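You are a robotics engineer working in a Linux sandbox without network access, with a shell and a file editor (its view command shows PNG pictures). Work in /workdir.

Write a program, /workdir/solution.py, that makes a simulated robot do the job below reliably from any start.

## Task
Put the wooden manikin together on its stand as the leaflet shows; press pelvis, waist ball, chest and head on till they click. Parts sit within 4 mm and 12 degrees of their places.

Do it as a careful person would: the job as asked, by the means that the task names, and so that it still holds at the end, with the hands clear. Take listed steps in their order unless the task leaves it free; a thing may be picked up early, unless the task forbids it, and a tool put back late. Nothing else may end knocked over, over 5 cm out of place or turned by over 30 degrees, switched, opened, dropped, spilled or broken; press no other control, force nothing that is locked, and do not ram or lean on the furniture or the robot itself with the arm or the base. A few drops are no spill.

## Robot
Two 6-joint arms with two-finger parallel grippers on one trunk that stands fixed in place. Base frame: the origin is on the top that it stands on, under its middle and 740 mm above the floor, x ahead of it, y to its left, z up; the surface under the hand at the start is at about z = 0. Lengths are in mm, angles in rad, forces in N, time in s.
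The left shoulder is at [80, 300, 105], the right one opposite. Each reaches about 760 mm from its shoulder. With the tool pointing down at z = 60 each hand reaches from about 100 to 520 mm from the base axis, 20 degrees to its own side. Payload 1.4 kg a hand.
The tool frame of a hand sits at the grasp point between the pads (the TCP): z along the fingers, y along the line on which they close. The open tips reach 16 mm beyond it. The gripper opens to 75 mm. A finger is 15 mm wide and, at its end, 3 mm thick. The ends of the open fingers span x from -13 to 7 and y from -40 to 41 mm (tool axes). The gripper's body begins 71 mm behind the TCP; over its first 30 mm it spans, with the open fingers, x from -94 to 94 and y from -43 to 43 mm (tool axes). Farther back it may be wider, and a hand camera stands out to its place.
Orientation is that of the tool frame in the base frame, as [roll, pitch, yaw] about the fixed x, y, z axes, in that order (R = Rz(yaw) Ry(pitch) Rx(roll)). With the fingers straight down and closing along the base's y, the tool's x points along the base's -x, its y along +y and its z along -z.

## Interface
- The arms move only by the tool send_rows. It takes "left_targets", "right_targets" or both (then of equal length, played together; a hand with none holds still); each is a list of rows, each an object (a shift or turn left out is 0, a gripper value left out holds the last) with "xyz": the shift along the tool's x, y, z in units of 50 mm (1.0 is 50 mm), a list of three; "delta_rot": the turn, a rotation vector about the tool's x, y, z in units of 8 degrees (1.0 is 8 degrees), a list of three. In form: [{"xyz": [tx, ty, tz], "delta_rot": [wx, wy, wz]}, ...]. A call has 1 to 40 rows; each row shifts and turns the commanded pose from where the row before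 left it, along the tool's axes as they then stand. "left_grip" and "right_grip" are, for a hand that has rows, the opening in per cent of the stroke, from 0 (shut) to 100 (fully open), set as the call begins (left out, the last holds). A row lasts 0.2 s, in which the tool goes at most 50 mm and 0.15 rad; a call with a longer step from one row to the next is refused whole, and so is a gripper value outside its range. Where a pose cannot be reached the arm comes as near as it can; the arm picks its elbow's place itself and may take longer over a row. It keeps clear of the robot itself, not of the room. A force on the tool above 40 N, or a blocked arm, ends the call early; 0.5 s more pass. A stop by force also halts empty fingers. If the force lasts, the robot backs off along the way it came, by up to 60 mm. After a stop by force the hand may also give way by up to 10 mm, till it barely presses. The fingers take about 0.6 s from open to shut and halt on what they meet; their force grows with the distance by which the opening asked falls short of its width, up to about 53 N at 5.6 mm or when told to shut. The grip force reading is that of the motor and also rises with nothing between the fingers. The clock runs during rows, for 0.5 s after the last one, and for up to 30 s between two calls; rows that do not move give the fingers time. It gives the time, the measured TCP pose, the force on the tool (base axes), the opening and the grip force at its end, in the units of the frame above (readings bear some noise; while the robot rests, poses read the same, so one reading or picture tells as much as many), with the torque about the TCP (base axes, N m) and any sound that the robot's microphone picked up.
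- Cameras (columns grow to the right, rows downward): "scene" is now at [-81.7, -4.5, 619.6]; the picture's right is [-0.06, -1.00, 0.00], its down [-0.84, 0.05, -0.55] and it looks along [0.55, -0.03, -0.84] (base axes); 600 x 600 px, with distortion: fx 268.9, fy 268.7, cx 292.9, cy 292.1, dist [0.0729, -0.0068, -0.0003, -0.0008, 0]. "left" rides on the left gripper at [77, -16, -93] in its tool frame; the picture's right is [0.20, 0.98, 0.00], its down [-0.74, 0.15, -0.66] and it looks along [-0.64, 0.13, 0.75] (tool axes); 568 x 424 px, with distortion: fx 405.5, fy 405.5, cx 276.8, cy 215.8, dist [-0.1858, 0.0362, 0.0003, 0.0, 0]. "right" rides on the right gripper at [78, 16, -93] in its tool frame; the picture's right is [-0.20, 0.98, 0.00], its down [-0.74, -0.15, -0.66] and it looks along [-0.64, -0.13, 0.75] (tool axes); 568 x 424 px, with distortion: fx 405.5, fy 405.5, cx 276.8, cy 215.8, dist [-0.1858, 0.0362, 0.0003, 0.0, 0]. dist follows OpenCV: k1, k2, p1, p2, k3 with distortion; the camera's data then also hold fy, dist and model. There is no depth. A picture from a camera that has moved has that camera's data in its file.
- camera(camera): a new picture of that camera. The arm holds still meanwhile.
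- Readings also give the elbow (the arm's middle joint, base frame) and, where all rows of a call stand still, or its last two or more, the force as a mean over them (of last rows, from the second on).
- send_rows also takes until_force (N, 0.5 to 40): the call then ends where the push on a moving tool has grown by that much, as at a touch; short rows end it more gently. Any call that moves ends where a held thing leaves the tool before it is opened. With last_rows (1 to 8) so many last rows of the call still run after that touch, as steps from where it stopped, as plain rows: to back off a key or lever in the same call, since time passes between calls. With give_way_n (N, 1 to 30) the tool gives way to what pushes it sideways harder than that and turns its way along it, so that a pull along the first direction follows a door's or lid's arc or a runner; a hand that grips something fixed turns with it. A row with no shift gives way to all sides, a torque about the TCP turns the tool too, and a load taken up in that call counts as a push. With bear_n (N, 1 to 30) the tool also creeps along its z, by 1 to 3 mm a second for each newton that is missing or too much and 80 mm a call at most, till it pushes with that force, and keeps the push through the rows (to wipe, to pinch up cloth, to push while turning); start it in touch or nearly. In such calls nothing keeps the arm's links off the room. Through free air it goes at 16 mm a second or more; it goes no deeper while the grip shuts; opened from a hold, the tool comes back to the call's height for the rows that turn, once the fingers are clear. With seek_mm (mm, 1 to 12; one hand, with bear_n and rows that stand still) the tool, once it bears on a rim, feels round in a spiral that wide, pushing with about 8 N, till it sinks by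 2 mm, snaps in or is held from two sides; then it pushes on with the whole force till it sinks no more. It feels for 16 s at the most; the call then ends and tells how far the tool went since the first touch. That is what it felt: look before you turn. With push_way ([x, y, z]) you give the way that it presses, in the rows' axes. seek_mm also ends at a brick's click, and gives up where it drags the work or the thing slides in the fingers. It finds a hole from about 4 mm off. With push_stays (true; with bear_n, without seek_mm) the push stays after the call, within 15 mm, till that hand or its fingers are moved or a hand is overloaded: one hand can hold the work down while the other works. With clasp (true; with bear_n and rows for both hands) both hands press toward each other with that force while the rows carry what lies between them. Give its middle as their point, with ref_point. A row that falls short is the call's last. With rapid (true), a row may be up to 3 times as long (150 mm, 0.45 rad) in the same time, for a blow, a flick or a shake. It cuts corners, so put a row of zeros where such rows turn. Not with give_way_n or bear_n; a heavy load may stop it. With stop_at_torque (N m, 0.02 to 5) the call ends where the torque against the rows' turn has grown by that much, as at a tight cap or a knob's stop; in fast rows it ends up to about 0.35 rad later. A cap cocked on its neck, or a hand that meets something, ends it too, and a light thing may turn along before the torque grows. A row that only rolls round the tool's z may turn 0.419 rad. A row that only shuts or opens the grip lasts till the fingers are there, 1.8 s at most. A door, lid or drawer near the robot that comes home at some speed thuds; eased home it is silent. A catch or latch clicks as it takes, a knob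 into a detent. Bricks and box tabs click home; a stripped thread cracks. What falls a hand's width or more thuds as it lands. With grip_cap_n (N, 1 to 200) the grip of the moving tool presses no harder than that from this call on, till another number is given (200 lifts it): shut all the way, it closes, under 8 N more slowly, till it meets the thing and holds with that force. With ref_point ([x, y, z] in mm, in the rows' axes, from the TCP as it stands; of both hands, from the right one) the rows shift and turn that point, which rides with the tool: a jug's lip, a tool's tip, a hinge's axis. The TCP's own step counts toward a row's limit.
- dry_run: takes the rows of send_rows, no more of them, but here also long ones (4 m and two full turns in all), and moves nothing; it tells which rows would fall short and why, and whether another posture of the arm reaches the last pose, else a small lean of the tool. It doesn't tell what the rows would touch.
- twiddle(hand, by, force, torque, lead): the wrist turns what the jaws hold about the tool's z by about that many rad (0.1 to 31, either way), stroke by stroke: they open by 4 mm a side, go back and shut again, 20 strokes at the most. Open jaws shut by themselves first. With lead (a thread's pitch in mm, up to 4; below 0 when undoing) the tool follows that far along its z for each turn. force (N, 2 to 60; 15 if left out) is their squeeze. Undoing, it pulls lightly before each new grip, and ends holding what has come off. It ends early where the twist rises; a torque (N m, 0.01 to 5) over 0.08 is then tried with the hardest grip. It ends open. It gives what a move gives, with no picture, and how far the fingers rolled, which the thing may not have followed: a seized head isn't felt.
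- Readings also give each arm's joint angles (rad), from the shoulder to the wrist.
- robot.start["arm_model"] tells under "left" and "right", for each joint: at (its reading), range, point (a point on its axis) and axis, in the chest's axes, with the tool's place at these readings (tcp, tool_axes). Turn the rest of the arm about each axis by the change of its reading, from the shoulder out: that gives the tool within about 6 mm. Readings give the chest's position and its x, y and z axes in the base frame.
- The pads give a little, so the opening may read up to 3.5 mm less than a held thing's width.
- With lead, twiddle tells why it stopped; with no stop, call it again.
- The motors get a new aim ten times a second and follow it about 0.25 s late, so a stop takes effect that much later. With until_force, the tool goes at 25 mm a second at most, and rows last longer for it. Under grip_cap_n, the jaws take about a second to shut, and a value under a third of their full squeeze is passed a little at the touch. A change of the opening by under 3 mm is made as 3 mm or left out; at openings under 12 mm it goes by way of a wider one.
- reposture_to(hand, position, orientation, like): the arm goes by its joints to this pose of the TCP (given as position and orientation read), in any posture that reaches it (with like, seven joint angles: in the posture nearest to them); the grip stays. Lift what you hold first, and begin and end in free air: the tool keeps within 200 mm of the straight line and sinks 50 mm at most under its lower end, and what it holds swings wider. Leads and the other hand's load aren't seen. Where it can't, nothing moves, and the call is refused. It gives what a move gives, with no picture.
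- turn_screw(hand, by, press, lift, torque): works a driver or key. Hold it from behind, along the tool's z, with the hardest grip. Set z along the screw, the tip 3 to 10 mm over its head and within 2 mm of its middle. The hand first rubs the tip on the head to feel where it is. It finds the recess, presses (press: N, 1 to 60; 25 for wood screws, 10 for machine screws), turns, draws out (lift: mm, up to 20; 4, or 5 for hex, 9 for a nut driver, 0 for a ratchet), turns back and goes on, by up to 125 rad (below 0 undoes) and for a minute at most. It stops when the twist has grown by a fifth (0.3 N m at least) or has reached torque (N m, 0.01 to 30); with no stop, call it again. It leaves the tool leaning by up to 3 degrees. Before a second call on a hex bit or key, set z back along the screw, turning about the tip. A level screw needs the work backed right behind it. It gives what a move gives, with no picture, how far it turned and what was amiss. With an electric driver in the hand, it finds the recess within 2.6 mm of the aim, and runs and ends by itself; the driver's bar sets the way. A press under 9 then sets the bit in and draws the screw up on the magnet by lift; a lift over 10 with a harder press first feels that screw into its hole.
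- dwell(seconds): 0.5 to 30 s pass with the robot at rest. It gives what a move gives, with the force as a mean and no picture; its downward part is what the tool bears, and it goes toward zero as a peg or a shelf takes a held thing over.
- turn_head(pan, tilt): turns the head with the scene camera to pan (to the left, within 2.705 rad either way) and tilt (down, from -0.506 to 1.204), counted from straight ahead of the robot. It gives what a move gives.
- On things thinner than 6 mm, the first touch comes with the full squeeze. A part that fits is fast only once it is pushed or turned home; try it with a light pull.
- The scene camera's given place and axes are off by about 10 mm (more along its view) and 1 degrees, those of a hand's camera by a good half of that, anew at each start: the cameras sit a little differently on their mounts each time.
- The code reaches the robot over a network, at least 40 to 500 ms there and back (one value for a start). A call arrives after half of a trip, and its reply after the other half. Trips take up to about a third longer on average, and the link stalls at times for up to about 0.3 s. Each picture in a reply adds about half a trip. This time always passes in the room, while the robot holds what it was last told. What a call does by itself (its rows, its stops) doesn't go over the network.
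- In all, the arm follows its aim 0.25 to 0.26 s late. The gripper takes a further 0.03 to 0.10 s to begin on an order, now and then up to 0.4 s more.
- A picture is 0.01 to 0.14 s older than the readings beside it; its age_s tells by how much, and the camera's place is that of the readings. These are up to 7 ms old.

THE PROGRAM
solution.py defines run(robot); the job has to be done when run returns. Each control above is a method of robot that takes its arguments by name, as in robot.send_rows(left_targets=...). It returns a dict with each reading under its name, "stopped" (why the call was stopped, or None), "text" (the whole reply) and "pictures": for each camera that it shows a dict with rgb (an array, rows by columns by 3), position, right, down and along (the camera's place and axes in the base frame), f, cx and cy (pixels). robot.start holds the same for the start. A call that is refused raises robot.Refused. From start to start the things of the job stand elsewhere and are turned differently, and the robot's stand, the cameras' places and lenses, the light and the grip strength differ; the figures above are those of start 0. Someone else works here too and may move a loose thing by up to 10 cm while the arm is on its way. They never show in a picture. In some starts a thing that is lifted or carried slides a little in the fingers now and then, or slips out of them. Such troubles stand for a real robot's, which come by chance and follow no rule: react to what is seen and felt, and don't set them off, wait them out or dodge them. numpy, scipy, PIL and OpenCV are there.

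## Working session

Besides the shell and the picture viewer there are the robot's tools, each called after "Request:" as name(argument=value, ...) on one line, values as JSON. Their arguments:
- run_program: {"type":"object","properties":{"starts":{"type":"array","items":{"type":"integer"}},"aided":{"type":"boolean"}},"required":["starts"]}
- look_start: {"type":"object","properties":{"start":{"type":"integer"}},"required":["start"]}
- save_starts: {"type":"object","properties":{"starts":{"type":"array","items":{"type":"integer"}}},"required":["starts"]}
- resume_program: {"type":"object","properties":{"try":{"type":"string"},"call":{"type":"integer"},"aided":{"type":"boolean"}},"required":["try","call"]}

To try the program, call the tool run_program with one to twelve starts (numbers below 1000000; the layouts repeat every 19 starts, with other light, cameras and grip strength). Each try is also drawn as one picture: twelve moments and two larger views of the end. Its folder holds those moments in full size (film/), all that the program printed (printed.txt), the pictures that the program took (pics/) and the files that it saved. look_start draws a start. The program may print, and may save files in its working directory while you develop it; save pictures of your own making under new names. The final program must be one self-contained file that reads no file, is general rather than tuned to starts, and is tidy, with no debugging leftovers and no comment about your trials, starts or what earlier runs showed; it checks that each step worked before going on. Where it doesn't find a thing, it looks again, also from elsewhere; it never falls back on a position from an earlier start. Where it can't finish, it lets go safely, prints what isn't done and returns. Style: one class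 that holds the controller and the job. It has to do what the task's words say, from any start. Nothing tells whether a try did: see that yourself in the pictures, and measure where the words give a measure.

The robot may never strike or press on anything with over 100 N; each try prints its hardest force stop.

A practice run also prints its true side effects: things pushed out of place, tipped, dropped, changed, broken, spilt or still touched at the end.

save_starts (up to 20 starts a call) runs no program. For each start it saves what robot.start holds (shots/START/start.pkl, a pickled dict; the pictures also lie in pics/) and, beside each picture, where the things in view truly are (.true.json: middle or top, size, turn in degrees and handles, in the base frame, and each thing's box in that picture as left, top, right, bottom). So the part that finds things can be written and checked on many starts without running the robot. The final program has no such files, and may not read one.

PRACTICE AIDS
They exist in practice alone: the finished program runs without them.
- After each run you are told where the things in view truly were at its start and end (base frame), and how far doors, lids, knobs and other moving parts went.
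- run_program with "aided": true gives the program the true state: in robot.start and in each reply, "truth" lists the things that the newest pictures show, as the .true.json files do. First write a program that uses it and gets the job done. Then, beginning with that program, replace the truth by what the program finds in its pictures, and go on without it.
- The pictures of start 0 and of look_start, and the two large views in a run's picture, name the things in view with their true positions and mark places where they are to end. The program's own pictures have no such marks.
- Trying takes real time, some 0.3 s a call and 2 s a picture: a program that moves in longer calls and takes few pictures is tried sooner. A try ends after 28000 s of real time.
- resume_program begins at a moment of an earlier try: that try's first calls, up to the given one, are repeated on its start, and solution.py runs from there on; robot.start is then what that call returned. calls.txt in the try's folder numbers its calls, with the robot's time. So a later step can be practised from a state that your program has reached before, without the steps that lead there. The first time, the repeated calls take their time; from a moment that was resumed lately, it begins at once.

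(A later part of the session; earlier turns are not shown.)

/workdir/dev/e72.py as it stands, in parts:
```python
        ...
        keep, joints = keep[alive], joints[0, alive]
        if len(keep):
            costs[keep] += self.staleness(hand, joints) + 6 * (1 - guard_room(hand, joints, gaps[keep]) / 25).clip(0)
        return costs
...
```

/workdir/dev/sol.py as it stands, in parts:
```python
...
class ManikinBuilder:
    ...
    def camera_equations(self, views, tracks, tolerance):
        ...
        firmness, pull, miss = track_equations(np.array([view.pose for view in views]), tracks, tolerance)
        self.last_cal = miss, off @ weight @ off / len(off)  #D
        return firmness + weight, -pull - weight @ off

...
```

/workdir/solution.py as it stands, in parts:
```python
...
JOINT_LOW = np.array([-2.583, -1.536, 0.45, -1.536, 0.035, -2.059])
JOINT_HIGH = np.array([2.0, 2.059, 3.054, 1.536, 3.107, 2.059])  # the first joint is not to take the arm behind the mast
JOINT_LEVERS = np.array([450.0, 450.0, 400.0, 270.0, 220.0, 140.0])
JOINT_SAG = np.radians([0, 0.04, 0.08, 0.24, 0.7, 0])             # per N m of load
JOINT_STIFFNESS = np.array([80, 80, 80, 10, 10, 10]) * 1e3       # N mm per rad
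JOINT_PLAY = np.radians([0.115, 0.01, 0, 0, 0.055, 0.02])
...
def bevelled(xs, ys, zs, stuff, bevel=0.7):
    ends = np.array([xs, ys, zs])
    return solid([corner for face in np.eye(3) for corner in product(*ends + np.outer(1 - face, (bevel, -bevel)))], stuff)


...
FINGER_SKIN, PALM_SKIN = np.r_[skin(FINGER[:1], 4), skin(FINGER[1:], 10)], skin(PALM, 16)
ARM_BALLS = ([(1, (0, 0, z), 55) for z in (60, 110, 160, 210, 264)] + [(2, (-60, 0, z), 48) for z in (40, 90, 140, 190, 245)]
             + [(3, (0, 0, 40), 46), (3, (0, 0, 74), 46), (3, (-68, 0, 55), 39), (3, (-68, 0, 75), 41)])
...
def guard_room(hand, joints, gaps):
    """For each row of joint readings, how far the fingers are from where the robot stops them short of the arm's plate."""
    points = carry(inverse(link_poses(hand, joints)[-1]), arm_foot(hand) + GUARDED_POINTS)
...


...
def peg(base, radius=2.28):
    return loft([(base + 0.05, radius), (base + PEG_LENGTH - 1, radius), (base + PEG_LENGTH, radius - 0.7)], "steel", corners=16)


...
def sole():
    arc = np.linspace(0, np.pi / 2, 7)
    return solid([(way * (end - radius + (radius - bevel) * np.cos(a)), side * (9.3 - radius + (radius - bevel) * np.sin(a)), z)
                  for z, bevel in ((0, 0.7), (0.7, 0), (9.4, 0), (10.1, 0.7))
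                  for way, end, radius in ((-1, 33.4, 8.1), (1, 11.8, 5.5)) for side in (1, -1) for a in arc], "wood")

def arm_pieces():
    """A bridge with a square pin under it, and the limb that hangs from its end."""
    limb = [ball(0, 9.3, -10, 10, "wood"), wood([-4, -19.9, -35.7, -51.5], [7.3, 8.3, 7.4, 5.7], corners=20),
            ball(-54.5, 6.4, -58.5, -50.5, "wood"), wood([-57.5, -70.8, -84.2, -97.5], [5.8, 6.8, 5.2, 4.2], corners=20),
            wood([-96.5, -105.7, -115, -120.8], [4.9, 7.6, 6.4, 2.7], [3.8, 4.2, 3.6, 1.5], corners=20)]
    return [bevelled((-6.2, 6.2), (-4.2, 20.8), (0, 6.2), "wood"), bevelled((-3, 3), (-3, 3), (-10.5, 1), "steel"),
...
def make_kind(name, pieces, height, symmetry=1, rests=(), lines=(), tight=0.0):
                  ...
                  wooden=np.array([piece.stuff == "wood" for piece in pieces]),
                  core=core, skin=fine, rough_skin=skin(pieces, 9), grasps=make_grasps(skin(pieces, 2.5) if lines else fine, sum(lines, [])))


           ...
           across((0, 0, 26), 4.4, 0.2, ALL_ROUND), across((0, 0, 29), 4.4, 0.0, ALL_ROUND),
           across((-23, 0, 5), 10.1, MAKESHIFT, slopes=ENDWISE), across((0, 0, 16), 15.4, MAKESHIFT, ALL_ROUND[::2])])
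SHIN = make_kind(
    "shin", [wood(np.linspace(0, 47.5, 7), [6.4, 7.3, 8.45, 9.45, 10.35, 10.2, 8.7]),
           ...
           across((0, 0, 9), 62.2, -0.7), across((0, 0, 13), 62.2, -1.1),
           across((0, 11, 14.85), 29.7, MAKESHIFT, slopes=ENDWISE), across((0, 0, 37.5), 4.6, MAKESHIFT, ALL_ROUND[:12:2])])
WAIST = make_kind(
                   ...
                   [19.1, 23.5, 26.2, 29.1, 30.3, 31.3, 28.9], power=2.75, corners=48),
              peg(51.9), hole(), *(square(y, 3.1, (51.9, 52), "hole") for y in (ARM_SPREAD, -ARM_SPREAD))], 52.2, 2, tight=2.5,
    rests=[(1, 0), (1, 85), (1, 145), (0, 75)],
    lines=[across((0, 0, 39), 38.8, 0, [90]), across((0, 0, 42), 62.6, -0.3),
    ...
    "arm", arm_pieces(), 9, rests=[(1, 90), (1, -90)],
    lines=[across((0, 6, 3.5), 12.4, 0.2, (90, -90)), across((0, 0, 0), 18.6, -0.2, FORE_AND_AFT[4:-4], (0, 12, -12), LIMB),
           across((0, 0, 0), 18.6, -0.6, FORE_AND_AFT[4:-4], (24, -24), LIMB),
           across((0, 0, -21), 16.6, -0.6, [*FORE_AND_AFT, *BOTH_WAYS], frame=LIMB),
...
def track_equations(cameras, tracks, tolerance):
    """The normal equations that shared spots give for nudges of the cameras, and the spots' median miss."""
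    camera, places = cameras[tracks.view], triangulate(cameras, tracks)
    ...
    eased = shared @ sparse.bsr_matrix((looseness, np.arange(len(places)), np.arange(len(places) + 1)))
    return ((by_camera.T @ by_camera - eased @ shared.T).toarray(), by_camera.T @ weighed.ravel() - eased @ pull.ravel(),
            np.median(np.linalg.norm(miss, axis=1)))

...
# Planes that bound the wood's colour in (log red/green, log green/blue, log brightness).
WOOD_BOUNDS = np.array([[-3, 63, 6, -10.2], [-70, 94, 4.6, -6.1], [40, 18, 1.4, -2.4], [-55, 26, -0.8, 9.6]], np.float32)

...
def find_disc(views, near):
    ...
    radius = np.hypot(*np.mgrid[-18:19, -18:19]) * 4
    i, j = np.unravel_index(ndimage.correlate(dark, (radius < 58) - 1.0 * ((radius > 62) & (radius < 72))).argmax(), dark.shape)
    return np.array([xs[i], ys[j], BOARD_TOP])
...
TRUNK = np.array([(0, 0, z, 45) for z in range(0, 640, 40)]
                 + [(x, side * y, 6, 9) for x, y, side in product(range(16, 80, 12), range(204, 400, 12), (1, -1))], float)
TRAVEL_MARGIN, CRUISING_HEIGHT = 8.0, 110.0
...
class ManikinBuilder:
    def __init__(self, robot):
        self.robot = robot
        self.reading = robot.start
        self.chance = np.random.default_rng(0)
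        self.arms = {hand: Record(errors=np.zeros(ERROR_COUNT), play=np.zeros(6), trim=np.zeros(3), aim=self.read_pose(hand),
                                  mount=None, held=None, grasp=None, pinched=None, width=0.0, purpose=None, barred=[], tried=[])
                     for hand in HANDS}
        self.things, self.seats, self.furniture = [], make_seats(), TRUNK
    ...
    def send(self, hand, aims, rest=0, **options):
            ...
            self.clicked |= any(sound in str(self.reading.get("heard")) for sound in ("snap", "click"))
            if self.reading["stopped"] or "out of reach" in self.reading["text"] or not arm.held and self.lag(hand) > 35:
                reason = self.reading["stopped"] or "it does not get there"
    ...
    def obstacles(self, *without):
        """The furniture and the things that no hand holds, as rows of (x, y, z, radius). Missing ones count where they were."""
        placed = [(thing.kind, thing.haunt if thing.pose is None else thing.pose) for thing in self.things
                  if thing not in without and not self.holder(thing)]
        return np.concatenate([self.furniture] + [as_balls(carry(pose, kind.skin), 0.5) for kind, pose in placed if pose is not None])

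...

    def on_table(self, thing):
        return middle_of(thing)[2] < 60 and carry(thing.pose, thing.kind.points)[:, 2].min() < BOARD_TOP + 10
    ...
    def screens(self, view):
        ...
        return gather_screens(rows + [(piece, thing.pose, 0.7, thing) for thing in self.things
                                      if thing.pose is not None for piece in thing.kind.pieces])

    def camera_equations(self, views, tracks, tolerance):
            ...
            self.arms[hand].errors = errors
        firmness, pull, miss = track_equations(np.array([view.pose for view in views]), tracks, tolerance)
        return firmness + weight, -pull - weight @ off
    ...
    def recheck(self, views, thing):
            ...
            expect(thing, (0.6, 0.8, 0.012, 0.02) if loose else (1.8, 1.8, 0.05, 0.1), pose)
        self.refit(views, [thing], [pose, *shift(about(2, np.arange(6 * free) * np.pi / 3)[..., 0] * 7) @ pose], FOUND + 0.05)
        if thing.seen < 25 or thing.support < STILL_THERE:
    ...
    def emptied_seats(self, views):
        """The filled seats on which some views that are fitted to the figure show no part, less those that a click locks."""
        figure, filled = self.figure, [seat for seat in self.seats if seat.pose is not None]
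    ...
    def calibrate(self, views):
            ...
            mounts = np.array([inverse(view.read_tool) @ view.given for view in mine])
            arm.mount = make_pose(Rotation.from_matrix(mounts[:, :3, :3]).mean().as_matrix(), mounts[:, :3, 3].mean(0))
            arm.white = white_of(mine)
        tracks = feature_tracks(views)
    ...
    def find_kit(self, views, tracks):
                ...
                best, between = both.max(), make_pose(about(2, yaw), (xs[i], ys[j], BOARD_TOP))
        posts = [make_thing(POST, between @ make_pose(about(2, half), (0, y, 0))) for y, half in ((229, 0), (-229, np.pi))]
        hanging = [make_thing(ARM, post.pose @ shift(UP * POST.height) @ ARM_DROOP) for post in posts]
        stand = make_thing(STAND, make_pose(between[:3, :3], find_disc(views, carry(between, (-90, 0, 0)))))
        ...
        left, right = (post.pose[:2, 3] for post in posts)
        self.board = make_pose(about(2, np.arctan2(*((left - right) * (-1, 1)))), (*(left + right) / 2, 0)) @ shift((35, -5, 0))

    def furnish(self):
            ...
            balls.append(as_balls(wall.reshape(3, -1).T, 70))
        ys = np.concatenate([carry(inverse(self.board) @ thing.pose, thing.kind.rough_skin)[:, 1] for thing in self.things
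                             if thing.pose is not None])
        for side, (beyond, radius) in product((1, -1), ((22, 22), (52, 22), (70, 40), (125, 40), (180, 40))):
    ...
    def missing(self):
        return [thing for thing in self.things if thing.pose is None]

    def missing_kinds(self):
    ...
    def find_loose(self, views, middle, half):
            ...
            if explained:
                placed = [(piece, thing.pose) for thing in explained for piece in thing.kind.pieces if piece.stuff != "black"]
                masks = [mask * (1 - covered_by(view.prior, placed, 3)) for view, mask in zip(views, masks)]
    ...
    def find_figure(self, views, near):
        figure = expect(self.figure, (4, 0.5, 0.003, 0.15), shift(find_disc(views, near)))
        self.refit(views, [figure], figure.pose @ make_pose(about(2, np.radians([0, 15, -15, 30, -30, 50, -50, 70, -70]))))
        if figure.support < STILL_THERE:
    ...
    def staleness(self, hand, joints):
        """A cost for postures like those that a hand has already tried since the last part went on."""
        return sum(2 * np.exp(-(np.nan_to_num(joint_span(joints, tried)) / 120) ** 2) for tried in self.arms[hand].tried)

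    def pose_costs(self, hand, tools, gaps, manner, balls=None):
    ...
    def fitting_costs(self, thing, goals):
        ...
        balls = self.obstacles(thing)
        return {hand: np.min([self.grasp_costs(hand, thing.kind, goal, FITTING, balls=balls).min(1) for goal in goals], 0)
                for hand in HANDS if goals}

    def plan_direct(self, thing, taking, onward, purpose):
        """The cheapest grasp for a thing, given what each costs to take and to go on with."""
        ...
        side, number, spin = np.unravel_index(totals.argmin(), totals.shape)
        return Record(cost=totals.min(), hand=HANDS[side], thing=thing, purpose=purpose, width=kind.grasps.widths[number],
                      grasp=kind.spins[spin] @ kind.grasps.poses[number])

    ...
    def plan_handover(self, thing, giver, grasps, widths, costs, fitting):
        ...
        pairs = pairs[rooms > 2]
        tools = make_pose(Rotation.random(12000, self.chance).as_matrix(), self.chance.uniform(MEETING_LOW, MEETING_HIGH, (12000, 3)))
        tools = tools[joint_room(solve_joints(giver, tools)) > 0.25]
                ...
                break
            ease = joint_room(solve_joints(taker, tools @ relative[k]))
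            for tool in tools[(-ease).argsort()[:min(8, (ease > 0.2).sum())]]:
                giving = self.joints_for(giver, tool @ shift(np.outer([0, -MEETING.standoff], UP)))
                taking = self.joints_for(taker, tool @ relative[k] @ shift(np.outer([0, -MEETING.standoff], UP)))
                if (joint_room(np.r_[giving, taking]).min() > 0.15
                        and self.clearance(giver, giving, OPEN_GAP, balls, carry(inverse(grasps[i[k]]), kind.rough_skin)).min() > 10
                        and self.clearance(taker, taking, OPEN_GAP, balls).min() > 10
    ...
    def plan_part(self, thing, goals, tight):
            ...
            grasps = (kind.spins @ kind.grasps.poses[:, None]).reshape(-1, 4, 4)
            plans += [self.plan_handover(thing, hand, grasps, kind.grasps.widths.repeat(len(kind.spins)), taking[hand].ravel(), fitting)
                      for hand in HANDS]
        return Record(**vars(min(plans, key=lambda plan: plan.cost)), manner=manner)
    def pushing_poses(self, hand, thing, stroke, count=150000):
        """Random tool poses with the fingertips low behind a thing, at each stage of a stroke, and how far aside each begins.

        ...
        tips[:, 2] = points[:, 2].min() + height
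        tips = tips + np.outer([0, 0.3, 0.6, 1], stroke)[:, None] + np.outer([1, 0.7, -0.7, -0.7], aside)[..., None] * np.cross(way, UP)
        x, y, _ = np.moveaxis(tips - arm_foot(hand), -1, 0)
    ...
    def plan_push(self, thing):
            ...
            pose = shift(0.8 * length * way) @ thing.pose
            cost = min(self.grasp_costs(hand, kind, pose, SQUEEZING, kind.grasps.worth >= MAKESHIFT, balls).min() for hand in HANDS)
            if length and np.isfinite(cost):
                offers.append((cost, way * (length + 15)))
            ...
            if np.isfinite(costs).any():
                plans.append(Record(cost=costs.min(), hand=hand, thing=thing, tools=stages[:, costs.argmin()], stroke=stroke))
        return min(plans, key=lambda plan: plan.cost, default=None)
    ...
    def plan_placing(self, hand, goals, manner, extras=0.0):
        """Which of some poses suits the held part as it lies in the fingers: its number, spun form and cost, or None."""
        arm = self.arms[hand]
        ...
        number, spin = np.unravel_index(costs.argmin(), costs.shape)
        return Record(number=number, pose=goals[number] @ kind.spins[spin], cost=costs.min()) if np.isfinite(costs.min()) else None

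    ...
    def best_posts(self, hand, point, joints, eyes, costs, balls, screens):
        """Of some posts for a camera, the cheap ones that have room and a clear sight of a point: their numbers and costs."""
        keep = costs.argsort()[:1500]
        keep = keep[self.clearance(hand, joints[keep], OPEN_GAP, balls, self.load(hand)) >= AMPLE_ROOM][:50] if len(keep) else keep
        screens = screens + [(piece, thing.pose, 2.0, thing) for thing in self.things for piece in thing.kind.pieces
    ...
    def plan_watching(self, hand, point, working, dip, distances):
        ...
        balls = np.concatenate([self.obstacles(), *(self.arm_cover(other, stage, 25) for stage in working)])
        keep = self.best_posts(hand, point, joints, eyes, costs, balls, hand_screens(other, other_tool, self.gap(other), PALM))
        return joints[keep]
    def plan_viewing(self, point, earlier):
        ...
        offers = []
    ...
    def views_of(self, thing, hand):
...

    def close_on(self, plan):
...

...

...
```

```bash
cd /workdir/dev && cat > tidy1.py <<'EOF'
from ed import *
def W(a,b): sub(a,b)
W("JOINT_HIGH = np.array([2.0, 2.059, 3.054, 1.536, 3.107, 2.059])  # the first joint is not to take the arm behind the mast",
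  "JOINT_HIGH = np.array([2.0, 2.059, 3.054, 1.536, 3.107, 2.059])   # the first keeps the arm before the mast")
W("JOINT_STIFFNESS = np.array([80, 80, 80, 10, 10, 10]) * 1e3       #","JOINT_STIFFNESS = np.array([80, 80, 80, 10, 10, 10]) * 1e3        #")
W("    return solid([corner for face in np.eye(3) for corner in product(*ends + np.outer(1 - face, (bevel, -bevel)))], stuff)",
  "    boxes = [ends + np.outer(1 - face, (bevel, -bevel)) for face in np.eye(3)]\n    return solid([corner for box in boxes for corner in product(*box)], stuff)")
W("ARM_BALLS = ([(1, (0, 0, z), 55) for z in (60, 110, 160, 210, 264)] + [(2,",
  "# Balls that cover an arm, as rows of (link, middle, radius).\nARM_BALLS = ([(1, (0, 0, z), 55) for z in (60, 110, 160, 210, 264)]\n             + [(2,")
W("how far the fingers are from where the robot stops them short of the arm's plate.","how far the fingers are from where the robot stops them by the arm's foot.")
W('''    return loft([(base + 0.05, radius), (base + PEG_LENGTH - 1, radius), (base + PEG_LENGTH, radius - 0.7)], "steel", corners=16)''',
  '''    tip = base + PEG_LENGTH\n    return loft([(base + 0.05, radius), (tip - 1, radius), (tip, radius - 0.7)], "steel", corners=16)''')
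W("np.cos(a)), side * (9.3","np.cos(a)),\n                   side * (9.3")
W('''    limb = [ball(0, 9.3, -10, 10, "wood"), wood(''','''    limb = [ball(0, 9.3, -10, 10, "wood"),\n            wood(''')
W('''-50.5, "wood"), wood(''','''-50.5, "wood"),\n            wood(''')
W("rough_skin=skin(pieces, 9), grasps=","rough_skin=skin(pieces, 9),\n                  grasps=")
W("slopes=ENDWISE), across((0, 0, 37.5)","slopes=ENDWISE),\n           across((0, 0, 37.5)")
W("-ARM_SPREAD))], 52.2, 2, tight=2.5,\n    rests=","-ARM_SPREAD))],\n    52.2, 2, tight=2.5, rests=")
W("0.2, (90, -90)), across((0, 0, 0), 18.6, -0.2","0.2, (90, -90)),\n           across((0, 0, 0), 18.6, -0.2")
W(".toarray(), by_camera.T @ weighed.ravel() - eased @ pull.ravel(),\n            np.median(",".toarray(),\n            by_camera.T @ weighed.ravel() - eased @ pull.ravel(), np.median(")
W("WOOD_BOUNDS = np.array([[-3, 63, 6, -10.2], [-70, 94, 4.6, -6.1], [40, 18, 1.4, -2.4], [-55, 26, -0.8, 9.6]], np.float32)",
  "WOOD_BOUNDS = np.float32([[-3, 63, 6, -10.2], [-70, 94, 4.6, -6.1], [40, 18, 1.4, -2.4], [-55, 26, -0.8, 9.6]])")
W("    i, j = np.unravel_index(ndimage.correlate(dark, (radius < 58) - 1.0 * ((radius > 62) & (radius < 72))).argmax(), dark.shape)",
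  "    pattern = (radius < 58) - 1.0 * ((radius > 62) & (radius < 72))\n    i, j = np.unravel_index(ndimage.correlate(dark, pattern).argmax(), dark.shape)")
W("[(x, side * y, 6, 9) for x, y, side in product(range(16, 80, 12), range(204, 400, 12), (1, -1))], float)",
  "[(x, y, 6.0, 9) for x in range(16, 80, 12) for out in range(204, 400, 12) for y in (out, -out)])")
W('''trim=np.zeros(3), aim=self.read_pose(hand),
                                  mount=None, held=None, grasp=None, pinched=None, width=0.0, purpose=None, barred=[], tried=[])''',
  '''trim=np.zeros(3),
                                  aim=self.read_pose(hand), mount=None, held=None, grasp=None, pinched=None,
                                  width=0.0, purpose=None, barred=[], tried=[])''')
W('''            if self.reading["stopped"] or "out of reach" in self.reading["text"] or not arm.held and self.lag(hand) > 35:''',
  '''            fell_short = "out of reach" in self.reading["text"] or arm.held is None and self.lag(hand) > 35
            if self.reading["stopped"] or fell_short:''')
W('"""The furniture and the things that no hand holds, as rows of (x, y, z, radius). Missing ones count where they were."""',
  '"""The furniture and all that no hand holds, as rows of (x, y, z, radius); missing things where they were."""')
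W("        return np.concatenate([self.furniture] + [as_balls(carry(pose, kind.skin), 0.5) for kind, pose in placed if pose is not None])",
  "        balls = [as_balls(carry(pose, kind.skin), 0.5) for kind, pose in placed if pose is not None]\n        return np.concatenate([self.furniture] + balls)")
W("        self.refit(views, [thing], [pose, *shift(about(2, np.arange(6 * free) * np.pi / 3)[..., 0] * 7) @ pose], FOUND + 0.05)",
  "        nearby = shift(about(2, np.arange(6 * free) * np.pi / 3)[..., 0] * 7) @ pose\n        self.refit(views, [thing], [pose, *nearby], FOUND + 0.05)")
W("The filled seats on which some views that are fitted to the figure show no part, less those that a click locks.","The filled seats on which some views of the figure show no part, less those that a click locks.")
W("(0, y, 0))) for y, half in","(0, y, 0)))\n                 for y, half in")
W("        self.board = make_pose(about(2, np.arctan2(*((left - right) * (-1, 1)))), (*(left + right) / 2, 0)) @ shift((35, -5, 0))",
  "        heading = np.arctan2(right[0] - left[0], left[1] - right[1])\n        self.board = make_pose(about(2, heading), (*(left + right) / 2, 0)) @ shift((35, -5, 0))")
W("[:, 1] for thing in self.things\n                             if thing.pose","[:, 1]\n                             for thing in self.things if thing.pose")
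W('''for piece in thing.kind.pieces if piece.stuff != "black"]''','''for piece in thing.kind.pieces\n                          if piece.stuff != "black"]''')
W("        self.refit(views, [figure], figure.pose @ make_pose(about(2, np.radians([0, 15, -15, 30, -30, 50, -50, 70, -70]))))",
  "        turns = about(2, np.radians([0, 15, -15, 30, -30, 50, -50, 70, -70]))\n        self.refit(views, [figure], figure.pose @ make_pose(turns))")
W("/ 120) ** 2) for tried in","/ 120) ** 2)\n                   for tried in")
W("balls=balls).min(1) for goal in goals], 0)\n                for hand in HANDS if goals}","balls=balls).min(1)\n                              for goal in goals], 0) for hand in HANDS if goals}")
W("purpose=purpose, width=kind.grasps.widths[number],\n                      grasp=","purpose=purpose,\n                      width=kind.grasps.widths[number], grasp=")
W(".as_matrix(), self.chance.uniform(MEETING_LOW",".as_matrix(),\n                          self.chance.uniform(MEETING_LOW")
W("balls, carry(inverse(grasps[i[k]]), kind.rough_skin)).min() > 10","balls, load).min() > 10")
W("            ease = joint_room(solve_joints(taker, tools @ relative[k]))\n","            ease = joint_room(solve_joints(taker, tools @ relative[k]))\n            load = carry(inverse(grasps[i[k]]), kind.rough_skin)\n")
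W("            plans += [self.plan_handover(thing, hand, grasps, kind.grasps.widths.repeat(len(kind.spins)), taking[hand].ravel(), fitting)\n                      for hand in HANDS]",
  "            widths = kind.grasps.widths.repeat(len(kind.spins))\n            plans += [self.plan_handover(thing, hand, grasps, widths, taking[hand].ravel(), fitting) for hand in HANDS]")
W('''"""Random tool poses with the fingertips low behind a thing, at each stage of a stroke, and how far aside each begins.''',
  '''"""Random tool poses with the tips low behind a thing, for each stage of a stroke, and how far aside they begin.''')
W("        tips = tips + np.outer([0, 0.3, 0.6, 1], stroke)[:, None] + np.outer([1, 0.7, -0.7, -0.7], aside)[..., None] * np.cross(way, UP)",
  "        tips = (tips + np.outer([0, 0.3, 0.6, 1], stroke)[:, None]\n                + np.outer([1, 0.7, -0.7, -0.7], aside)[..., None] * np.cross(way, UP))")
W("MAKESHIFT, balls).min() for hand in HANDS)","MAKESHIFT, balls).min()\n                       for hand in HANDS)")
W("thing=thing, tools=stages[:, costs.argmin()], stroke=stroke))","thing=thing, stroke=stroke,\n                                    tools=stages[:, costs.argmin()]))")
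W("Which of some poses suits the held part as it lies in the fingers: its number, spun form and cost, or None.","Which of some poses suits the part as it lies in the fingers: its number, spun form and cost, or None.")
W("        return Record(number=number, pose=goals[number] @ kind.spins[spin], cost=costs.min()) if np.isfinite(costs.min()) else None",
  "        best = Record(number=number, pose=goals[number] @ kind.spins[spin], cost=costs.min())\n        return best if np.isfinite(best.cost) else None")
W("Of some posts for a camera, the cheap ones that have room and a clear sight of a point: their numbers and costs.","Of some posts for a camera, the numbers of the cheap ones that have room and a clear sight of a point.")
W("        keep = keep[self.clearance(hand, joints[keep], OPEN_GAP, balls, self.load(hand)) >= AMPLE_ROOM][:50] if len(keep) else keep",
  "        if len(keep):\n            keep = keep[self.clearance(hand, joints[keep], OPEN_GAP, balls, self.load(hand)) >= AMPLE_ROOM][:50]")
W("        keep = self.best_posts(hand, point, joints, eyes, costs, balls, hand_screens(other, other_tool, self.gap(other), PALM))",
  "        screens = hand_screens(other, other_tool, self.gap(other), PALM)\n        keep = self.best_posts(hand, point, joints, eyes, costs, balls, screens)")
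W("A hand, its joint readings and its camera's place for a view of a point from above, unlike some earlier places.","A hand, its joint readings and its camera's place for a view down on a point, unlike some earlier ones.")
W("        return [self.shoot(hand)] + ([self.shoot(OTHER[hand], LOOSE_VIEW)] if self.arms[OTHER[hand]].held is thing else [])",
  "        other = OTHER[hand]\n        return [self.shoot(hand)] + ([self.shoot(other, LOOSE_VIEW)] if self.arms[other].held is thing else [])")
W("Gives False if it is not where the plan has it.","Gives False if it is not where planned.")
W("        layers = [points[np.abs(points[:, 2] - height) <= 2.5] @ arm.grasp[:3, :3].T for height in np.unique(5 * np.round(points[:, 2] / 5))]",
  "        heights = np.unique(5 * np.round(points[:, 2] / 5))\n        layers = [points[np.abs(points[:, 2] - height) <= 2.5] @ arm.grasp[:3, :3].T for height in heights]")
W("Lowers the held part in steps that keep it over its seat, stirring where it sticks.","Lowers the held part step by step over its seat, stirring where it sticks.")
W('''        roomy = (joint_room(over) > 0.08) & (self.clearance(hand, np.nan_to_num(over), self.gap(hand), self.obstacles()) > 3)
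        stages = [over[np.nonzero(roomy)[0].max(initial=0)], *self.joints_for(hand, np.array([tool, self.standing_off(hand, tool, FITTING)]))]''',
'''        room = self.clearance(hand, np.nan_to_num(over), self.gap(hand), self.obstacles())
        highest = over[np.nonzero((joint_room(over) > 0.08) & (room > 3))[0].max(initial=0)]
        stages = [highest, *self.joints_for(hand, np.array([tool, self.standing_off(hand, tool, FITTING)]))]''')
W('''for each in wanted), number)
                      for number, thing in enumerate(loose) if thing.kind.name''','''for each in wanted), number)
                      for number, thing in enumerate(loose)
                      if thing.kind.name''')
W("            plan = self.plan_handover(part, hand, inverse(arm.grasp)[None], [self.gap(hand) + 1.5], np.zeros(1), fitting)",
  "            grasps, widths = inverse(arm.grasp)[None], [self.gap(hand) + 1.5]\n            plan = self.plan_handover(part, hand, grasps, widths, np.zeros(1), fitting)")
W("    def on_table(self, thing):","    @staticmethod\n    def on_table(thing):")
W("    def plan_direct(self, thing,","    @staticmethod\n    def plan_direct(thing,")
W("        firmness, pull, miss = track_equations(","        firmness, pull = track_equations(")
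W("        self.last_cal = miss, off","        self.last_cal = off")
W('''    return ((by_camera.T @ by_camera - eased @ shared.T).toarray(),
            by_camera.T @ weighed.ravel() - eased @ pull.ravel(), np.median(np.linalg.norm(miss, axis=1)))''',
'''    return (by_camera.T @ by_camera - eased @ shared.T).toarray(), by_camera.T @ weighed.ravel() - eased @ pull.ravel()''')
W("for nudges of the cameras, and the spots' median miss.","for nudges of the cameras.")
W("        self.reading = robot.start\n","        self.reading = robot.start\n        self.troubles = (Setback, robot.Refused, ValueError)    # the last comes of a fit with too little to go by\n")
W("            except (Setback, self.robot.Refused) as setback:","            except self.troubles as setback:")
func('finish','''    def finish(self):
        """Puts down what is still held, takes the hands away and tells how far the job has got."""
        for hand in HANDS * 3:
            with suppress(*self.troubles):
                self.take_stock()
                if self.arms[hand].held:
                    self.arms[hand].purpose = "put down"
                    self.deliver(hand, [])
        for hand in HANDS:
            with suppress(*self.troubles):
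                self.travel(hand, PARK)
        undone = [f"the {seat.name} {'is not on' if seat.pose is None else 'has not clicked'}"
                  for seat in self.seats if not seat.fast]
        print(f"Not done: {', '.join(undone)}." if undone else "The manikin is put together.")
''')
EOF
python3 tidy1.py; cat devhooks.py; cat exp/main.py; python3 build.py final; awk 'length>120{print FILENAME": "NR": "length}' ../solution.py
```

```text
import pickle as _pk, time as _time, os as _os, sys as _sys, glob as _glob, traceback as _tb
np.set_printoptions(precision=2,suppress=True,linewidth=220)
_LOG={'f':None,'t0':_time.time(),'calls':0,'quiet':False,'n':0,'live':False}
KIND={k.name:k for k in (FOOT,SHIN,THIGH,PELVIS,WAIST,CHEST,HEAD,ARM,STAND,POST)}
def log(*a):
    if _LOG['quiet']: return
    a=[round(float(x),2) if isinstance(x,(float,np.floating)) else x for x in a]
    if _LOG['f'] is None: print(*a)
    else: print(f"[{_LOG['calls']} {_time.time()-_LOG['t0']:.0f}s]",*a,file=_LOG['f'],flush=True)
def _log_move(self,hand,n,options):
    r=self.reading; d=deviation(self.read_pose(hand),self.arms[hand].aim)
    extra=[l for l in r['text'].split('\n') if l.strip() and not l.startswith(('left_','right_','t:','chest','head pan','left joints','right joints','truth'))]
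    log('  mv',hand[0],n,{k:round(v,1) if isinstance(v,float) else v for k,v in options.items()} or '','at',self.tool(hand)[:3,3].round(1),'lag',d[:3].round(1),'F',r[hand+'_force'],'gap',r[hand+'_finger_gap'],r[hand+'_grip_force'],r['stopped'] or '',extra or '')
ManikinBuilder.log_move=_log_move
def crop(view,point,half,size=240,up=None,im=None):
    uv,z=project(view.pose,np.array([point,np.array(point)+UP*10],float))
    s=half*FOCAL/z[0]/(size/2); d=unit(uv[0]-uv[1])
    A=np.array([[d[1],d[0]],[-d[0],d[1]]])*s
    M=np.c_[A,uv[0]-A@[size/2,size/2]]
    return cv2.warpAffine(view.rgb if im is None else im,M,(size,size),flags=cv2.INTER_CUBIC|cv2.WARP_INVERSE_MAP),M
def overlay(b,view,things,point,half,size=240,match=True):
    im,M=crop(view,point,half,size); Mi=cv2.invertAffineTransform(M); sc=b.screens(view)
    for t in things:
        if t.pose is None: continue
        e=visible_edges(view,t,sc,4)
        if not len(e.points): continue
        uv=project(view.pose,carry(t.pose,e.points))[0]
        for p in uv@Mi[:,:2].T+Mi[:,2]:
            x,y=np.round(p).astype(int)
            if 0<=x<size-1 and 0<=y<size-1: im[y:y+1+(size>300),x:x+1+(size>300)]=(0,255,255)
    return im
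class _P(_pk.Pickler):
    def persistent_id(s,o): return o.name if isinstance(o,Record) and hasattr(o,'grasps') and hasattr(o,'spins') and KIND.get(o.name) is o else None
class _U(_pk.Unpickler):
    def persistent_load(s,n): return KIND[n]
def _bare(v):
    d={a:x for a,x in vars(v).items() if a not in('tones','usable','open','rgb','filled','other_hand')}
    d['png']=cv2.imencode('.png',v.rgb)[1]; d['filled']=np.packbits(v.filled); d['other_hand']=[(None,p,m,o) for _,p,m,o in v.other_hand]; return Record(**d)
def _dress(b,v):
    v.rgb=cv2.imdecode(v.png,1); v.filled=np.unpackbits(v.filled).reshape(HEIGHT,WIDTH)>0
    v.other_hand=[(a[0],)+r[1:] for a,r in zip(hand_screens('left',np.eye(4),0,PALM),v.other_hand)]
    if b.arms[v.hand].mount is not None: b.develop(v)
    return v
def _state(b): return {k:v for k,v in vars(b).items() if k not in('robot','last_edges','reading')}|{'reading':{k:v for k,v in b.reading.items() if k not in('pictures','truth')}}
def _snap(self,tag,views,things,point=None,half=None):
    if not _LOG['live']: return
    point=middle_of(things[0]) if point is None else point
    ims=[overlay(self,v,things,point,half or max(45,things[0].kind.radius*1.2),400) for v in views]
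    cv2.imwrite(f"s_{_LOG['calls']:04d}_{tag}.jpg",np.hstack(ims)[...,::-1],[cv2.IMWRITE_JPEG_QUALITY,90])
    with open(f"v_{_LOG['calls']:04d}_{tag}.pkl",'wb') as f: _P(f).dump((_state(self),[_bare(v) for v in views],things))
ManikinBuilder.snap=_snap
ManikinBuilder.log_view=lambda s,v:None
def _keep_survey(self,views,tag='survey'):
    if _LOG['live']:
        with open(f'v_{tag}.pkl','wb') as f: _P(f).dump((_state(self),[_bare(v) for v in views],[]))
ManikinBuilder.keep_survey=_keep_survey
def _checkpoint(self):
    if _LOG['live']:
        log('CHECKPOINT',_LOG['calls'],self.reading['t'])
        with open(f"ck_{_LOG['calls']:04d}.pkl",'wb') as f: _P(f).dump((_state(self),[],[]))
ManikinBuilder.checkpoint=_checkpoint
def load_snap(path):
    st,V,T=_U(open(path,'rb')).load(); b=ManikinBuilder.__new__(ManikinBuilder); b.__dict__.update(st)
    return b,[_dress(b,v) for v in V],T
class Counting:
    def __init__(s,robot): s._r=robot; s.start=robot.start; s.Refused=robot.Refused; s.truth=robot.start.get('truth')
    def __getattr__(s,n):
        f=getattr(s._r,n)
        def g(*a,**k):
            r=f(*a,**k); _LOG['calls']+=1
            if 'truth' in r and r.get('pictures'): s.truth=r['truth']
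            return r
        return g
def begin(robot):
    _LOG['f']=open('log.txt','w'); _LOG['t0']=_time.time(); _LOG['live']=True; cv2.setNumThreads(1)
    b=ManikinBuilder(Counting(robot))
    if robot.start['t']>1:
        path=open('/workdir/dev/resume.txt').read().strip(); c=load_snap(path)[0]
        _LOG['calls']=int(_os.path.basename(path).split('_')[1][:4])
        log('resumed',path,c.reading['t'],robot.start['t'],[(c.reading[h+'_position'],robot.start[h+'_position']) for h in HANDS])
        del c.reading; fresh=b.arms; b.__dict__.update(c.__dict__); upgrade(b,fresh)
    return b
def upgrade(b,fresh):
    for h in HANDS: b.arms[h].__dict__.update(vars(fresh[h])|vars(b.arms[h]))
    for t in b.things: t.__dict__.update(vars(make_thing(t.kind))|vars(t))
    for a in b.arms.values():
        if a.held and a.pinched is None: a.pinched=carry(inverse(a.grasp),PINCH)
    old=b.seats; b.seats=make_seats()
    for s,o in zip(b.seats,old): s.pose=o.pose; s.fast=o.pose is not None
    if b.figure: b.figure.kind=figure_kind(b.seats)
def _count(self):
    _LOG['n']+=1
    if _LOG['n']>_LOG.get('most',24): raise Exception('too many setbacks')
ManikinBuilder.count_setback=_count
def run(robot):
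    b=begin(robot)
    try: b.build()
    except Exception: log(_tb.format_exc()); print(_tb.format_exc()[-400:])
```

```bash
cd /workdir/dev && python3 build.py main && cp -r src /workdir/tmp/src_bak13 && ./r t84.py | head -5; df -h /workdir | tail -1
```

```text
/dev/vda        252G   13G   69G  16% /Traceback (most recent call last):
  File "/workdir/dev/t84.py", line 5, in <module>
    b,_=load('/workdir/runs/053_start40/ck_0548.pkl'); F=carry(b.figure.pose,b.figure.kind.skin)
        ~~~~^^^^^^^^^^^^^^^^^^^^^^^^^^^^^^^^^^^^^^^^^
  File "/workdir/dev/off.py", line 85, in load
    b,V,T=load_snap(path); upgrade(b,ManikinBuilder(Still(0)).arms)
                                     ~~~~~~~~~~~~~~^^^^^^^^^^
  File "/workdir/dev/sol.py", line 989, in __init__
    self.troubles = (Setback, robot.Refused, ValueError)    # the last comes of a fit with too little to go by
                              ^^^^^^^^^^^^^
AttributeError: 'Still' object has no attribute 'Refused'
```

Request:
run_program(starts=[154,81,83,91,85,87])

```text
start 154: the program ran to its end; ended at 1497 s after 647 calls; force stops 0; side effects: none; picture: runs/055_start154/film.png
truly, at the start (base frame, mm): manikin foot middle [263.0, 306.0, 25.0], turned 36.0 degrees; manikin shin middle [194.0, -77.0, 44.0], turned -109.0 degrees; manikin thigh middle [98.0, 47.0, 37.0], turned -147.0 degrees; manikin foot middle [411.0, 57.0, 25.0], turned -29.0 degrees; manikin shin middle [178.0, 53.0, 44.0], turned 174.0 degrees; manikin thigh middle [204.0, 167.0, 46.0], turned 156.0 degrees; manikin arm middle [375.0, 261.0, 88.0], turned 90.0 degrees; manikin arm middle [375.0, -231.0, 88.0], turned -90.0 degrees; manikin pelvis middle [287.0, -107.0, 30.0], turned -72.0 degrees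; manikin waist ball middle [146.0, -149.0, 17.0], turned -18.0 degrees; manikin chest middle [256.0, -250.0, 27.0], turned -43.0 degrees; manikin head middle [135.0, -271.0, 13.0], turned -149.0 degrees; folded orange t-shirt middle [285.0, 482.0, 31.0], turned -89.0 degrees; white tray middle [320.0, -490.0, 13.0], turned -90.0 degrees; folded orange t-shirt middle [293.0, 487.0, 10.0], turned -91.0 degrees; blue towel middle [279.0, -491.0, 27.0], its own corners [[326.0, -529.0, 7.0], [379.0, -424.0, 9.0], [221.0, -399.0, 7.0], [194.0, -583.0, 50.0]], 24% lying open
truly, at the end (base frame, mm): manikin foot middle [275.0, -9.0, 43.0], turned -90.0 degrees; manikin shin middle [286.0, 29.0, 82.0], turned -115.0 degrees; manikin thigh middle [286.0, 29.0, 142.0], turned -97.0 degrees; manikin foot middle [275.0, 29.0, 43.0], turned -90.0 degrees; manikin shin middle [286.0, -9.0, 82.0], turned -159.0 degrees; manikin thigh middle [286.0, -9.0, 142.0], turned -172.0 degrees; manikin arm middle [284.0, 47.0, 215.0], turned 92.0 degrees; manikin arm middle [286.0, -27.0, 215.0], turned -88.0 degrees; manikin pelvis middle [285.0, 10.0, 188.0], turned -90.0 degrees; manikin waist ball middle [285.0, 10.0, 214.0], turned 49.0 degrees; manikin chest middle [285.0, 10.0, 251.0], turned 92.0 degrees; manikin head middle [285.0, 10.0, 296.0], turned -164.0 degrees; blue towel middle [279.0, -491.0, 27.0], its own corners [[326.0, -529.0, 7.0], [379.0, -424.0, 9.0], [221.0, -399.0, 7.0], [194.0, -583.0, 50.0]], 24% lying open; folded orange t-shirt middle [285.0, 482.0, 31.0], turned -89.0 degrees; white tray middle [320.0, -490.0, 13.0], turned -90.0 degrees; folded orange t-shirt middle [293.0, 487.0, 10.0], turned -91.0 degrees
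Setback: the right arm stopped: it does not get there
Setback: the right arm stopped: it does not get there
Setback: the right arm stopped: it does not get there
Setback: the right arm stopped: it does not get there
The manikin is put together.

start 81: the program ran to its end; ended at 1326 s after 711 calls; force stops 0; side effects: none; picture: runs/055_start81/film.png
truly, at the start (base frame, mm): manikin foot middle [416.0, 107.0, 25.0], turned -146.0 degrees; manikin shin middle [229.0, -195.0, 44.0], turned -85.0 degrees; manikin thigh middle [110.0, 58.0, 37.0], turned -8.0 degrees; manikin foot middle [448.0, -76.0, 25.0], turned -174.0 degrees; manikin shin middle [211.0, -30.0, 44.0], turned -115.0 degrees; manikin thigh middle [255.0, 145.0, 46.0], turned 126.0 degrees; manikin arm middle [425.0, 211.0, 88.0], turned 90.0 degrees; manikin arm middle [425.0, -281.0, 88.0], turned -90.0 degrees; manikin pelvis middle [408.0, -165.0, 30.0], turned 167.0 degrees; manikin waist ball middle [142.0, -14.0, 17.0], turned -83.0 degrees; manikin chest middle [320.0, -269.0, 27.0], turned 87.0 degrees; manikin head middle [411.0, -393.0, 13.0], turned 152.0 degrees; folded orange t-shirt middle [335.0, 432.0, 31.0], turned -89.0 degrees; folded orange t-shirt middle [343.0, 437.0, 10.0], turned -91.0 degrees; blue towel middle [329.0, -541.0, 27.0], its own corners [[376.0, -579.0, 7.0], [429.0, -474.0, 9.0], [271.0, -449.0, 7.0], [244.0, -633.0, 50.0]], 24% lying open; white tray middle [370.0, -540.0, 13.0], turned -90.0 degrees
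truly, at the end (base frame, mm): manikin foot middle [325.0, -21.0, 43.0], turned -90.0 degrees; manikin shin middle [335.0, -59.0, 82.0], turned 19.0 degrees; manikin thigh middle [335.0, -59.0, 142.0], turned -13.0 degrees; manikin foot middle [324.0, -59.0, 43.0], turned -90.0 degrees; manikin shin middle [336.0, -21.0, 82.0], turned -128.0 degrees; manikin thigh middle [336.0, -21.0, 142.0], turned 56.0 degrees; manikin arm middle [337.0, -3.0, 215.0], turned 88.0 degrees; manikin arm middle [334.0, -77.0, 215.0], turned -92.0 degrees; manikin pelvis middle [335.0, -40.0, 188.0], turned 89.0 degrees; manikin waist ball middle [335.0, -40.0, 214.0], turned -70.0 degrees; manikin chest middle [335.0, -40.0, 251.0], turned 88.0 degrees; manikin head middle [336.0, -40.0, 296.0], turned -73.0 degrees; folded orange t-shirt middle [335.0, 432.0, 31.0], turned -89.0 degrees; folded orange t-shirt middle [343.0, 437.0, 10.0], turned -91.0 degrees; blue towel middle [329.0, -541.0, 27.0], its own corners [[376.0, -579.0, 7.0], [429.0, -474.0, 9.0], [271.0, -449.0, 7.0], [244.0, -633.0, 50.0]], 24% lying open; white tray middle [370.0, -540.0, 13.0], turned -90.0 degrees
The manikin is put together.

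start 83: the program ran to its end; ended at 1028 s after 509 calls; force stops 0; side effects: none; picture: runs/055_start83/film.png
truly, at the start (base frame, mm): manikin foot middle [482.0, 209.0, 25.0], turned 107.0 degrees; manikin shin middle [232.0, -94.0, 44.0], turned -24.0 degrees; manikin thigh middle [117.0, -5.0, 37.0], turned 128.0 degrees; manikin foot middle [298.0, 260.0, 25.0], turned 35.0 degrees; manikin shin middle [389.0, 180.0, 44.0], turned 164.0 degrees; manikin thigh middle [164.0, -141.0, 13.0], turned -101.0 degrees; manikin arm middle [425.0, 211.0, 88.0], turned 90.0 degrees; manikin arm middle [425.0, -281.0, 88.0], turned -90.0 degrees; manikin pelvis middle [120.0, -156.0, 21.0], turned 129.0 degrees; manikin waist ball middle [351.0, 63.0, 26.0], turned 175.0 degrees; manikin chest middle [521.0, -297.0, 27.0], turned 20.0 degrees; manikin head middle [456.0, -409.0, 13.0], turned 127.0 degrees; folded orange t-shirt middle [335.0, 432.0, 31.0], turned -89.0 degrees; folded orange t-shirt middle [343.0, 437.0, 10.0], turned -91.0 degrees; blue towel middle [329.0, -541.0, 27.0], its own corners [[376.0, -579.0, 7.0], [429.0, -474.0, 9.0], [271.0, -449.0, 7.0], [244.0, -633.0, 50.0]], 24% lying open; manikin stand middle [335.0, -40.0, 94.0], turned -90.0 degrees
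truly, at the end (base frame, mm): manikin foot middle [324.0, -59.0, 43.0], turned -90.0 degrees; manikin shin middle [335.0, -21.0, 82.0], turned -54.0 degrees; manikin thigh middle [335.0, -21.0, 142.0], turned 115.0 degrees; manikin foot middle [324.0, -21.0, 43.0], turned -90.0 degrees; manikin shin middle [335.0, -59.0, 82.0], turned -123.0 degrees; manikin thigh middle [335.0, -59.0, 142.0], turned 136.0 degrees; manikin arm middle [336.0, -3.0, 215.0], turned 89.0 degrees; manikin arm middle [334.0, -77.0, 215.0], turned -91.0 degrees; manikin pelvis middle [335.0, -40.0, 188.0], turned -91.0 degrees; manikin waist ball middle [335.0, -40.0, 214.0], turned -168.0 degrees; manikin chest middle [335.0, -40.0, 251.0], turned 89.0 degrees; manikin head middle [335.0, -40.0, 296.0], turned 84.0 degrees; folded orange t-shirt middle [335.0, 432.0, 31.0], turned -89.0 degrees; folded orange t-shirt middle [343.0, 437.0, 10.0], turned -91.0 degrees; blue towel middle [329.0, -541.0, 27.0], its own corners [[376.0, -579.0, 7.0], [429.0, -474.0, 9.0], [271.0, -449.0, 7.0], [244.0, -633.0, 50.0]], 24% lying open; white tray middle [370.0, -540.0, 13.0], turned -90.0 degrees
The manikin is put together.

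start 91: the program ran to its end; ended at 1347 s after 607 calls; force stops 0; side effects: none; picture: runs/055_start91/film.png
truly, at the start (base frame, mm): manikin foot middle [310.0, 150.0, 25.0], turned -91.0 degrees; manikin shin middle [255.0, -27.0, 44.0], turned -34.0 degrees; manikin thigh middle [178.0, -102.0, 37.0], turned -148.0 degrees; manikin foot middle [421.0, 202.0, 10.0], turned 133.0 degrees; manikin shin middle [130.0, -129.0, 35.0], turned 131.0 degrees; manikin thigh middle [295.0, 43.0, 46.0], turned -55.0 degrees; manikin arm middle [425.0, 111.0, 88.0], turned 90.0 degrees; manikin arm middle [425.0, -381.0, 88.0], turned -90.0 degrees; manikin pelvis middle [220.0, -245.0, 30.0], turned -108.0 degrees; manikin waist ball middle [374.0, 38.0, 26.0], turned 69.0 degrees; manikin chest middle [445.0, 5.0, 27.0], turned 84.0 degrees; folded orange t-shirt middle [335.0, 332.0, 31.0], turned -89.0 degrees; folded orange t-shirt middle [343.0, 337.0, 10.0], turned -91.0 degrees; manikin stand middle [335.0, -140.0, 94.0], turned -90.0 degrees; manikin kit board middle [460.0, -140.0, 72.0], turned -90.0 degrees; manikin leaflet middle [607.0, -140.0, 142.0], turned -90.0 degrees
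truly, at the end (base frame, mm): manikin foot middle [324.0, -158.0, 43.0], turned -92.0 degrees; manikin shin middle [335.0, -159.0, 82.0], turned 36.0 degrees; manikin thigh middle [335.0, -159.0, 142.0], turned -158.0 degrees; manikin foot middle [325.0, -121.0, 43.0], turned -90.0 degrees; manikin shin middle [335.0, -121.0, 82.0], turned 126.0 degrees; manikin thigh middle [335.0, -121.0, 142.0], turned -179.0 degrees; manikin arm middle [336.0, -103.0, 216.0], turned 90.0 degrees; manikin arm middle [335.0, -177.0, 215.0], turned -90.0 degrees; manikin pelvis middle [335.0, -140.0, 188.0], turned -91.0 degrees; manikin waist ball middle [335.0, -140.0, 214.0], turned -4.0 degrees; manikin chest middle [335.0, -140.0, 251.0], turned 90.0 degrees; manikin head middle [335.0, -140.0, 296.0], turned -65.0 degrees; folded orange t-shirt middle [335.0, 332.0, 31.0], turned -89.0 degrees; folded orange t-shirt middle [343.0, 337.0, 10.0], turned -91.0 degrees; brass corner middle [322.0, 563.0, 14.0], turned -90.0 degrees; brass corner middle [242.0, 563.0, 14.0], turned -90.0 degrees
The manikin is put together.

start 85: the program ran to its end; ended at 1273 s after 596 calls; force stops 0; side effects: none; picture: runs/055_start85/film.png
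truly, at the start (base frame, mm): manikin foot middle [263.0, 118.0, 25.0], turned 119.0 degrees; manikin shin middle [197.0, -317.0, 35.0], turned -37.0 degrees; manikin thigh middle [400.0, -36.0, 46.0], turned 146.0 degrees; manikin foot middle [193.0, 104.0, 16.0], turned 19.0 degrees; manikin shin middle [263.0, -94.0, 44.0], turned 143.0 degrees; manikin thigh middle [97.0, -153.0, 37.0], turned 9.0 degrees; manikin arm middle [425.0, 61.0, 88.0], turned 90.0 degrees; manikin arm middle [425.0, -431.0, 88.0], turned -90.0 degrees; manikin pelvis middle [204.0, -190.0, 29.0], turned -168.0 degrees; manikin waist ball middle [299.0, -28.0, 26.0], turned -147.0 degrees; manikin head middle [417.0, -329.0, 22.0], turned -58.0 degrees; folded orange t-shirt middle [335.0, 282.0, 31.0], turned -89.0 degrees; folded orange t-shirt middle [343.0, 287.0, 10.0], turned -91.0 degrees; manikin stand middle [335.0, -190.0, 94.0], turned -90.0 degrees; manikin kit board middle [460.0, -190.0, 72.0], turned -90.0 degrees; manikin leaflet middle [607.0, -190.0, 142.0], turned -90.0 degrees
truly, at the end (base frame, mm): manikin foot middle [325.0, -171.0, 43.0], turned -89.0 degrees; manikin shin middle [335.0, -209.0, 82.0], turned 9.0 degrees; manikin thigh middle [335.0, -171.0, 142.0], turned 58.0 degrees; manikin foot middle [324.0, -209.0, 43.0], turned -91.0 degrees; manikin shin middle [335.0, -171.0, 82.0], turned 100.0 degrees; manikin thigh middle [335.0, -209.0, 142.0], turned -73.0 degrees; manikin arm middle [335.0, -153.0, 215.0], turned 90.0 degrees; manikin arm middle [335.0, -227.0, 215.0], turned -90.0 degrees; manikin pelvis middle [335.0, -190.0, 188.0], turned -91.0 degrees; manikin waist ball middle [335.0, -190.0, 214.0], turned -130.0 degrees; manikin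 chest middle [335.0, -190.0, 251.0], turned 90.0 degrees; manikin head middle [335.0, -190.0, 296.0], turned -146.0 degrees; folded orange t-shirt middle [335.0, 282.0, 31.0], turned -89.0 degrees; folded orange t-shirt middle [343.0, 287.0, 10.0], turned -91.0 degrees; corner rest middle [365.0, 511.0, 6.0], turned -90.0 degrees; brass corner middle [402.0, 513.0, 14.0], turned -90.0 degrees
The manikin is put together.

start 87: the program ran to its end; ended at 1053 s after 492 calls; force stops 0; side effects: none; picture: runs/055_start87/film.png
truly, at the start (base frame, mm): manikin foot middle [489.0, 158.0, 25.0], turned 80.0 degrees; manikin shin middle [146.0, -127.0, 35.0], turned 143.0 degrees; manikin thigh middle [404.0, -273.0, 46.0], turned 173.0 degrees; manikin foot middle [313.0, 136.0, 25.0], turned -54.0 degrees; manikin shin middle [401.0, -46.0, 44.0], turned 115.0 degrees; manikin thigh middle [153.0, 19.0, 37.0], turned 124.0 degrees; manikin arm middle [425.0, 111.0, 88.0], turned 90.0 degrees; manikin arm middle [425.0, -381.0, 88.0], turned -90.0 degrees; manikin pelvis middle [333.0, -295.0, 30.0], turned -48.0 degrees; manikin waist ball middle [163.0, -237.0, 17.0], turned -33.0 degrees; manikin chest middle [459.0, -128.0, 27.0], turned 36.0 degrees; manikin head middle [308.0, -392.0, 22.0], turned -86.0 degrees; folded orange t-shirt middle [335.0, 332.0, 31.0], turned -89.0 degrees; folded orange t-shirt middle [343.0, 337.0, 10.0], turned -91.0 degrees; manikin stand middle [335.0, -140.0, 94.0], turned -90.0 degrees; manikin kit board middle [460.0, -140.0, 72.0], turned -90.0 degrees
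truly, at the end (base frame, mm): manikin foot middle [325.0, -159.0, 43.0], turned -90.0 degrees; manikin shin middle [335.0, -121.0, 82.0], turned 121.0 degrees; manikin thigh middle [335.0, -159.0, 142.0], turned -122.0 degrees; manikin foot middle [325.0, -121.0, 43.0], turned -90.0 degrees; manikin shin middle [335.0, -159.0, 82.0], turned -162.0 degrees; manikin thigh middle [336.0, -121.0, 142.0], turned 133.0 degrees; manikin arm middle [335.0, -103.0, 215.0], turned 90.0 degrees; manikin arm middle [335.0, -177.0, 215.0], turned -90.0 degrees; manikin pelvis middle [335.0, -140.0, 188.0], turned 89.0 degrees; manikin waist ball middle [335.0, -140.0, 214.0], turned 105.0 degrees; manikin chest middle [335.0, -140.0, 251.0], turned 90.0 degrees; manikin head middle [335.0, -140.0, 296.0], turned -93.0 degrees; folded orange t-shirt middle [335.0, 332.0, 31.0], turned -89.0 degrees; folded orange t-shirt middle [343.0, 337.0, 10.0], turned -91.0 degrees; brass corner middle [322.0, 563.0, 14.0], turned -90.0 degrees; brass corner middle [242.0, 563.0, 14.0], turned -90.0 degrees
The manikin is put together.
```

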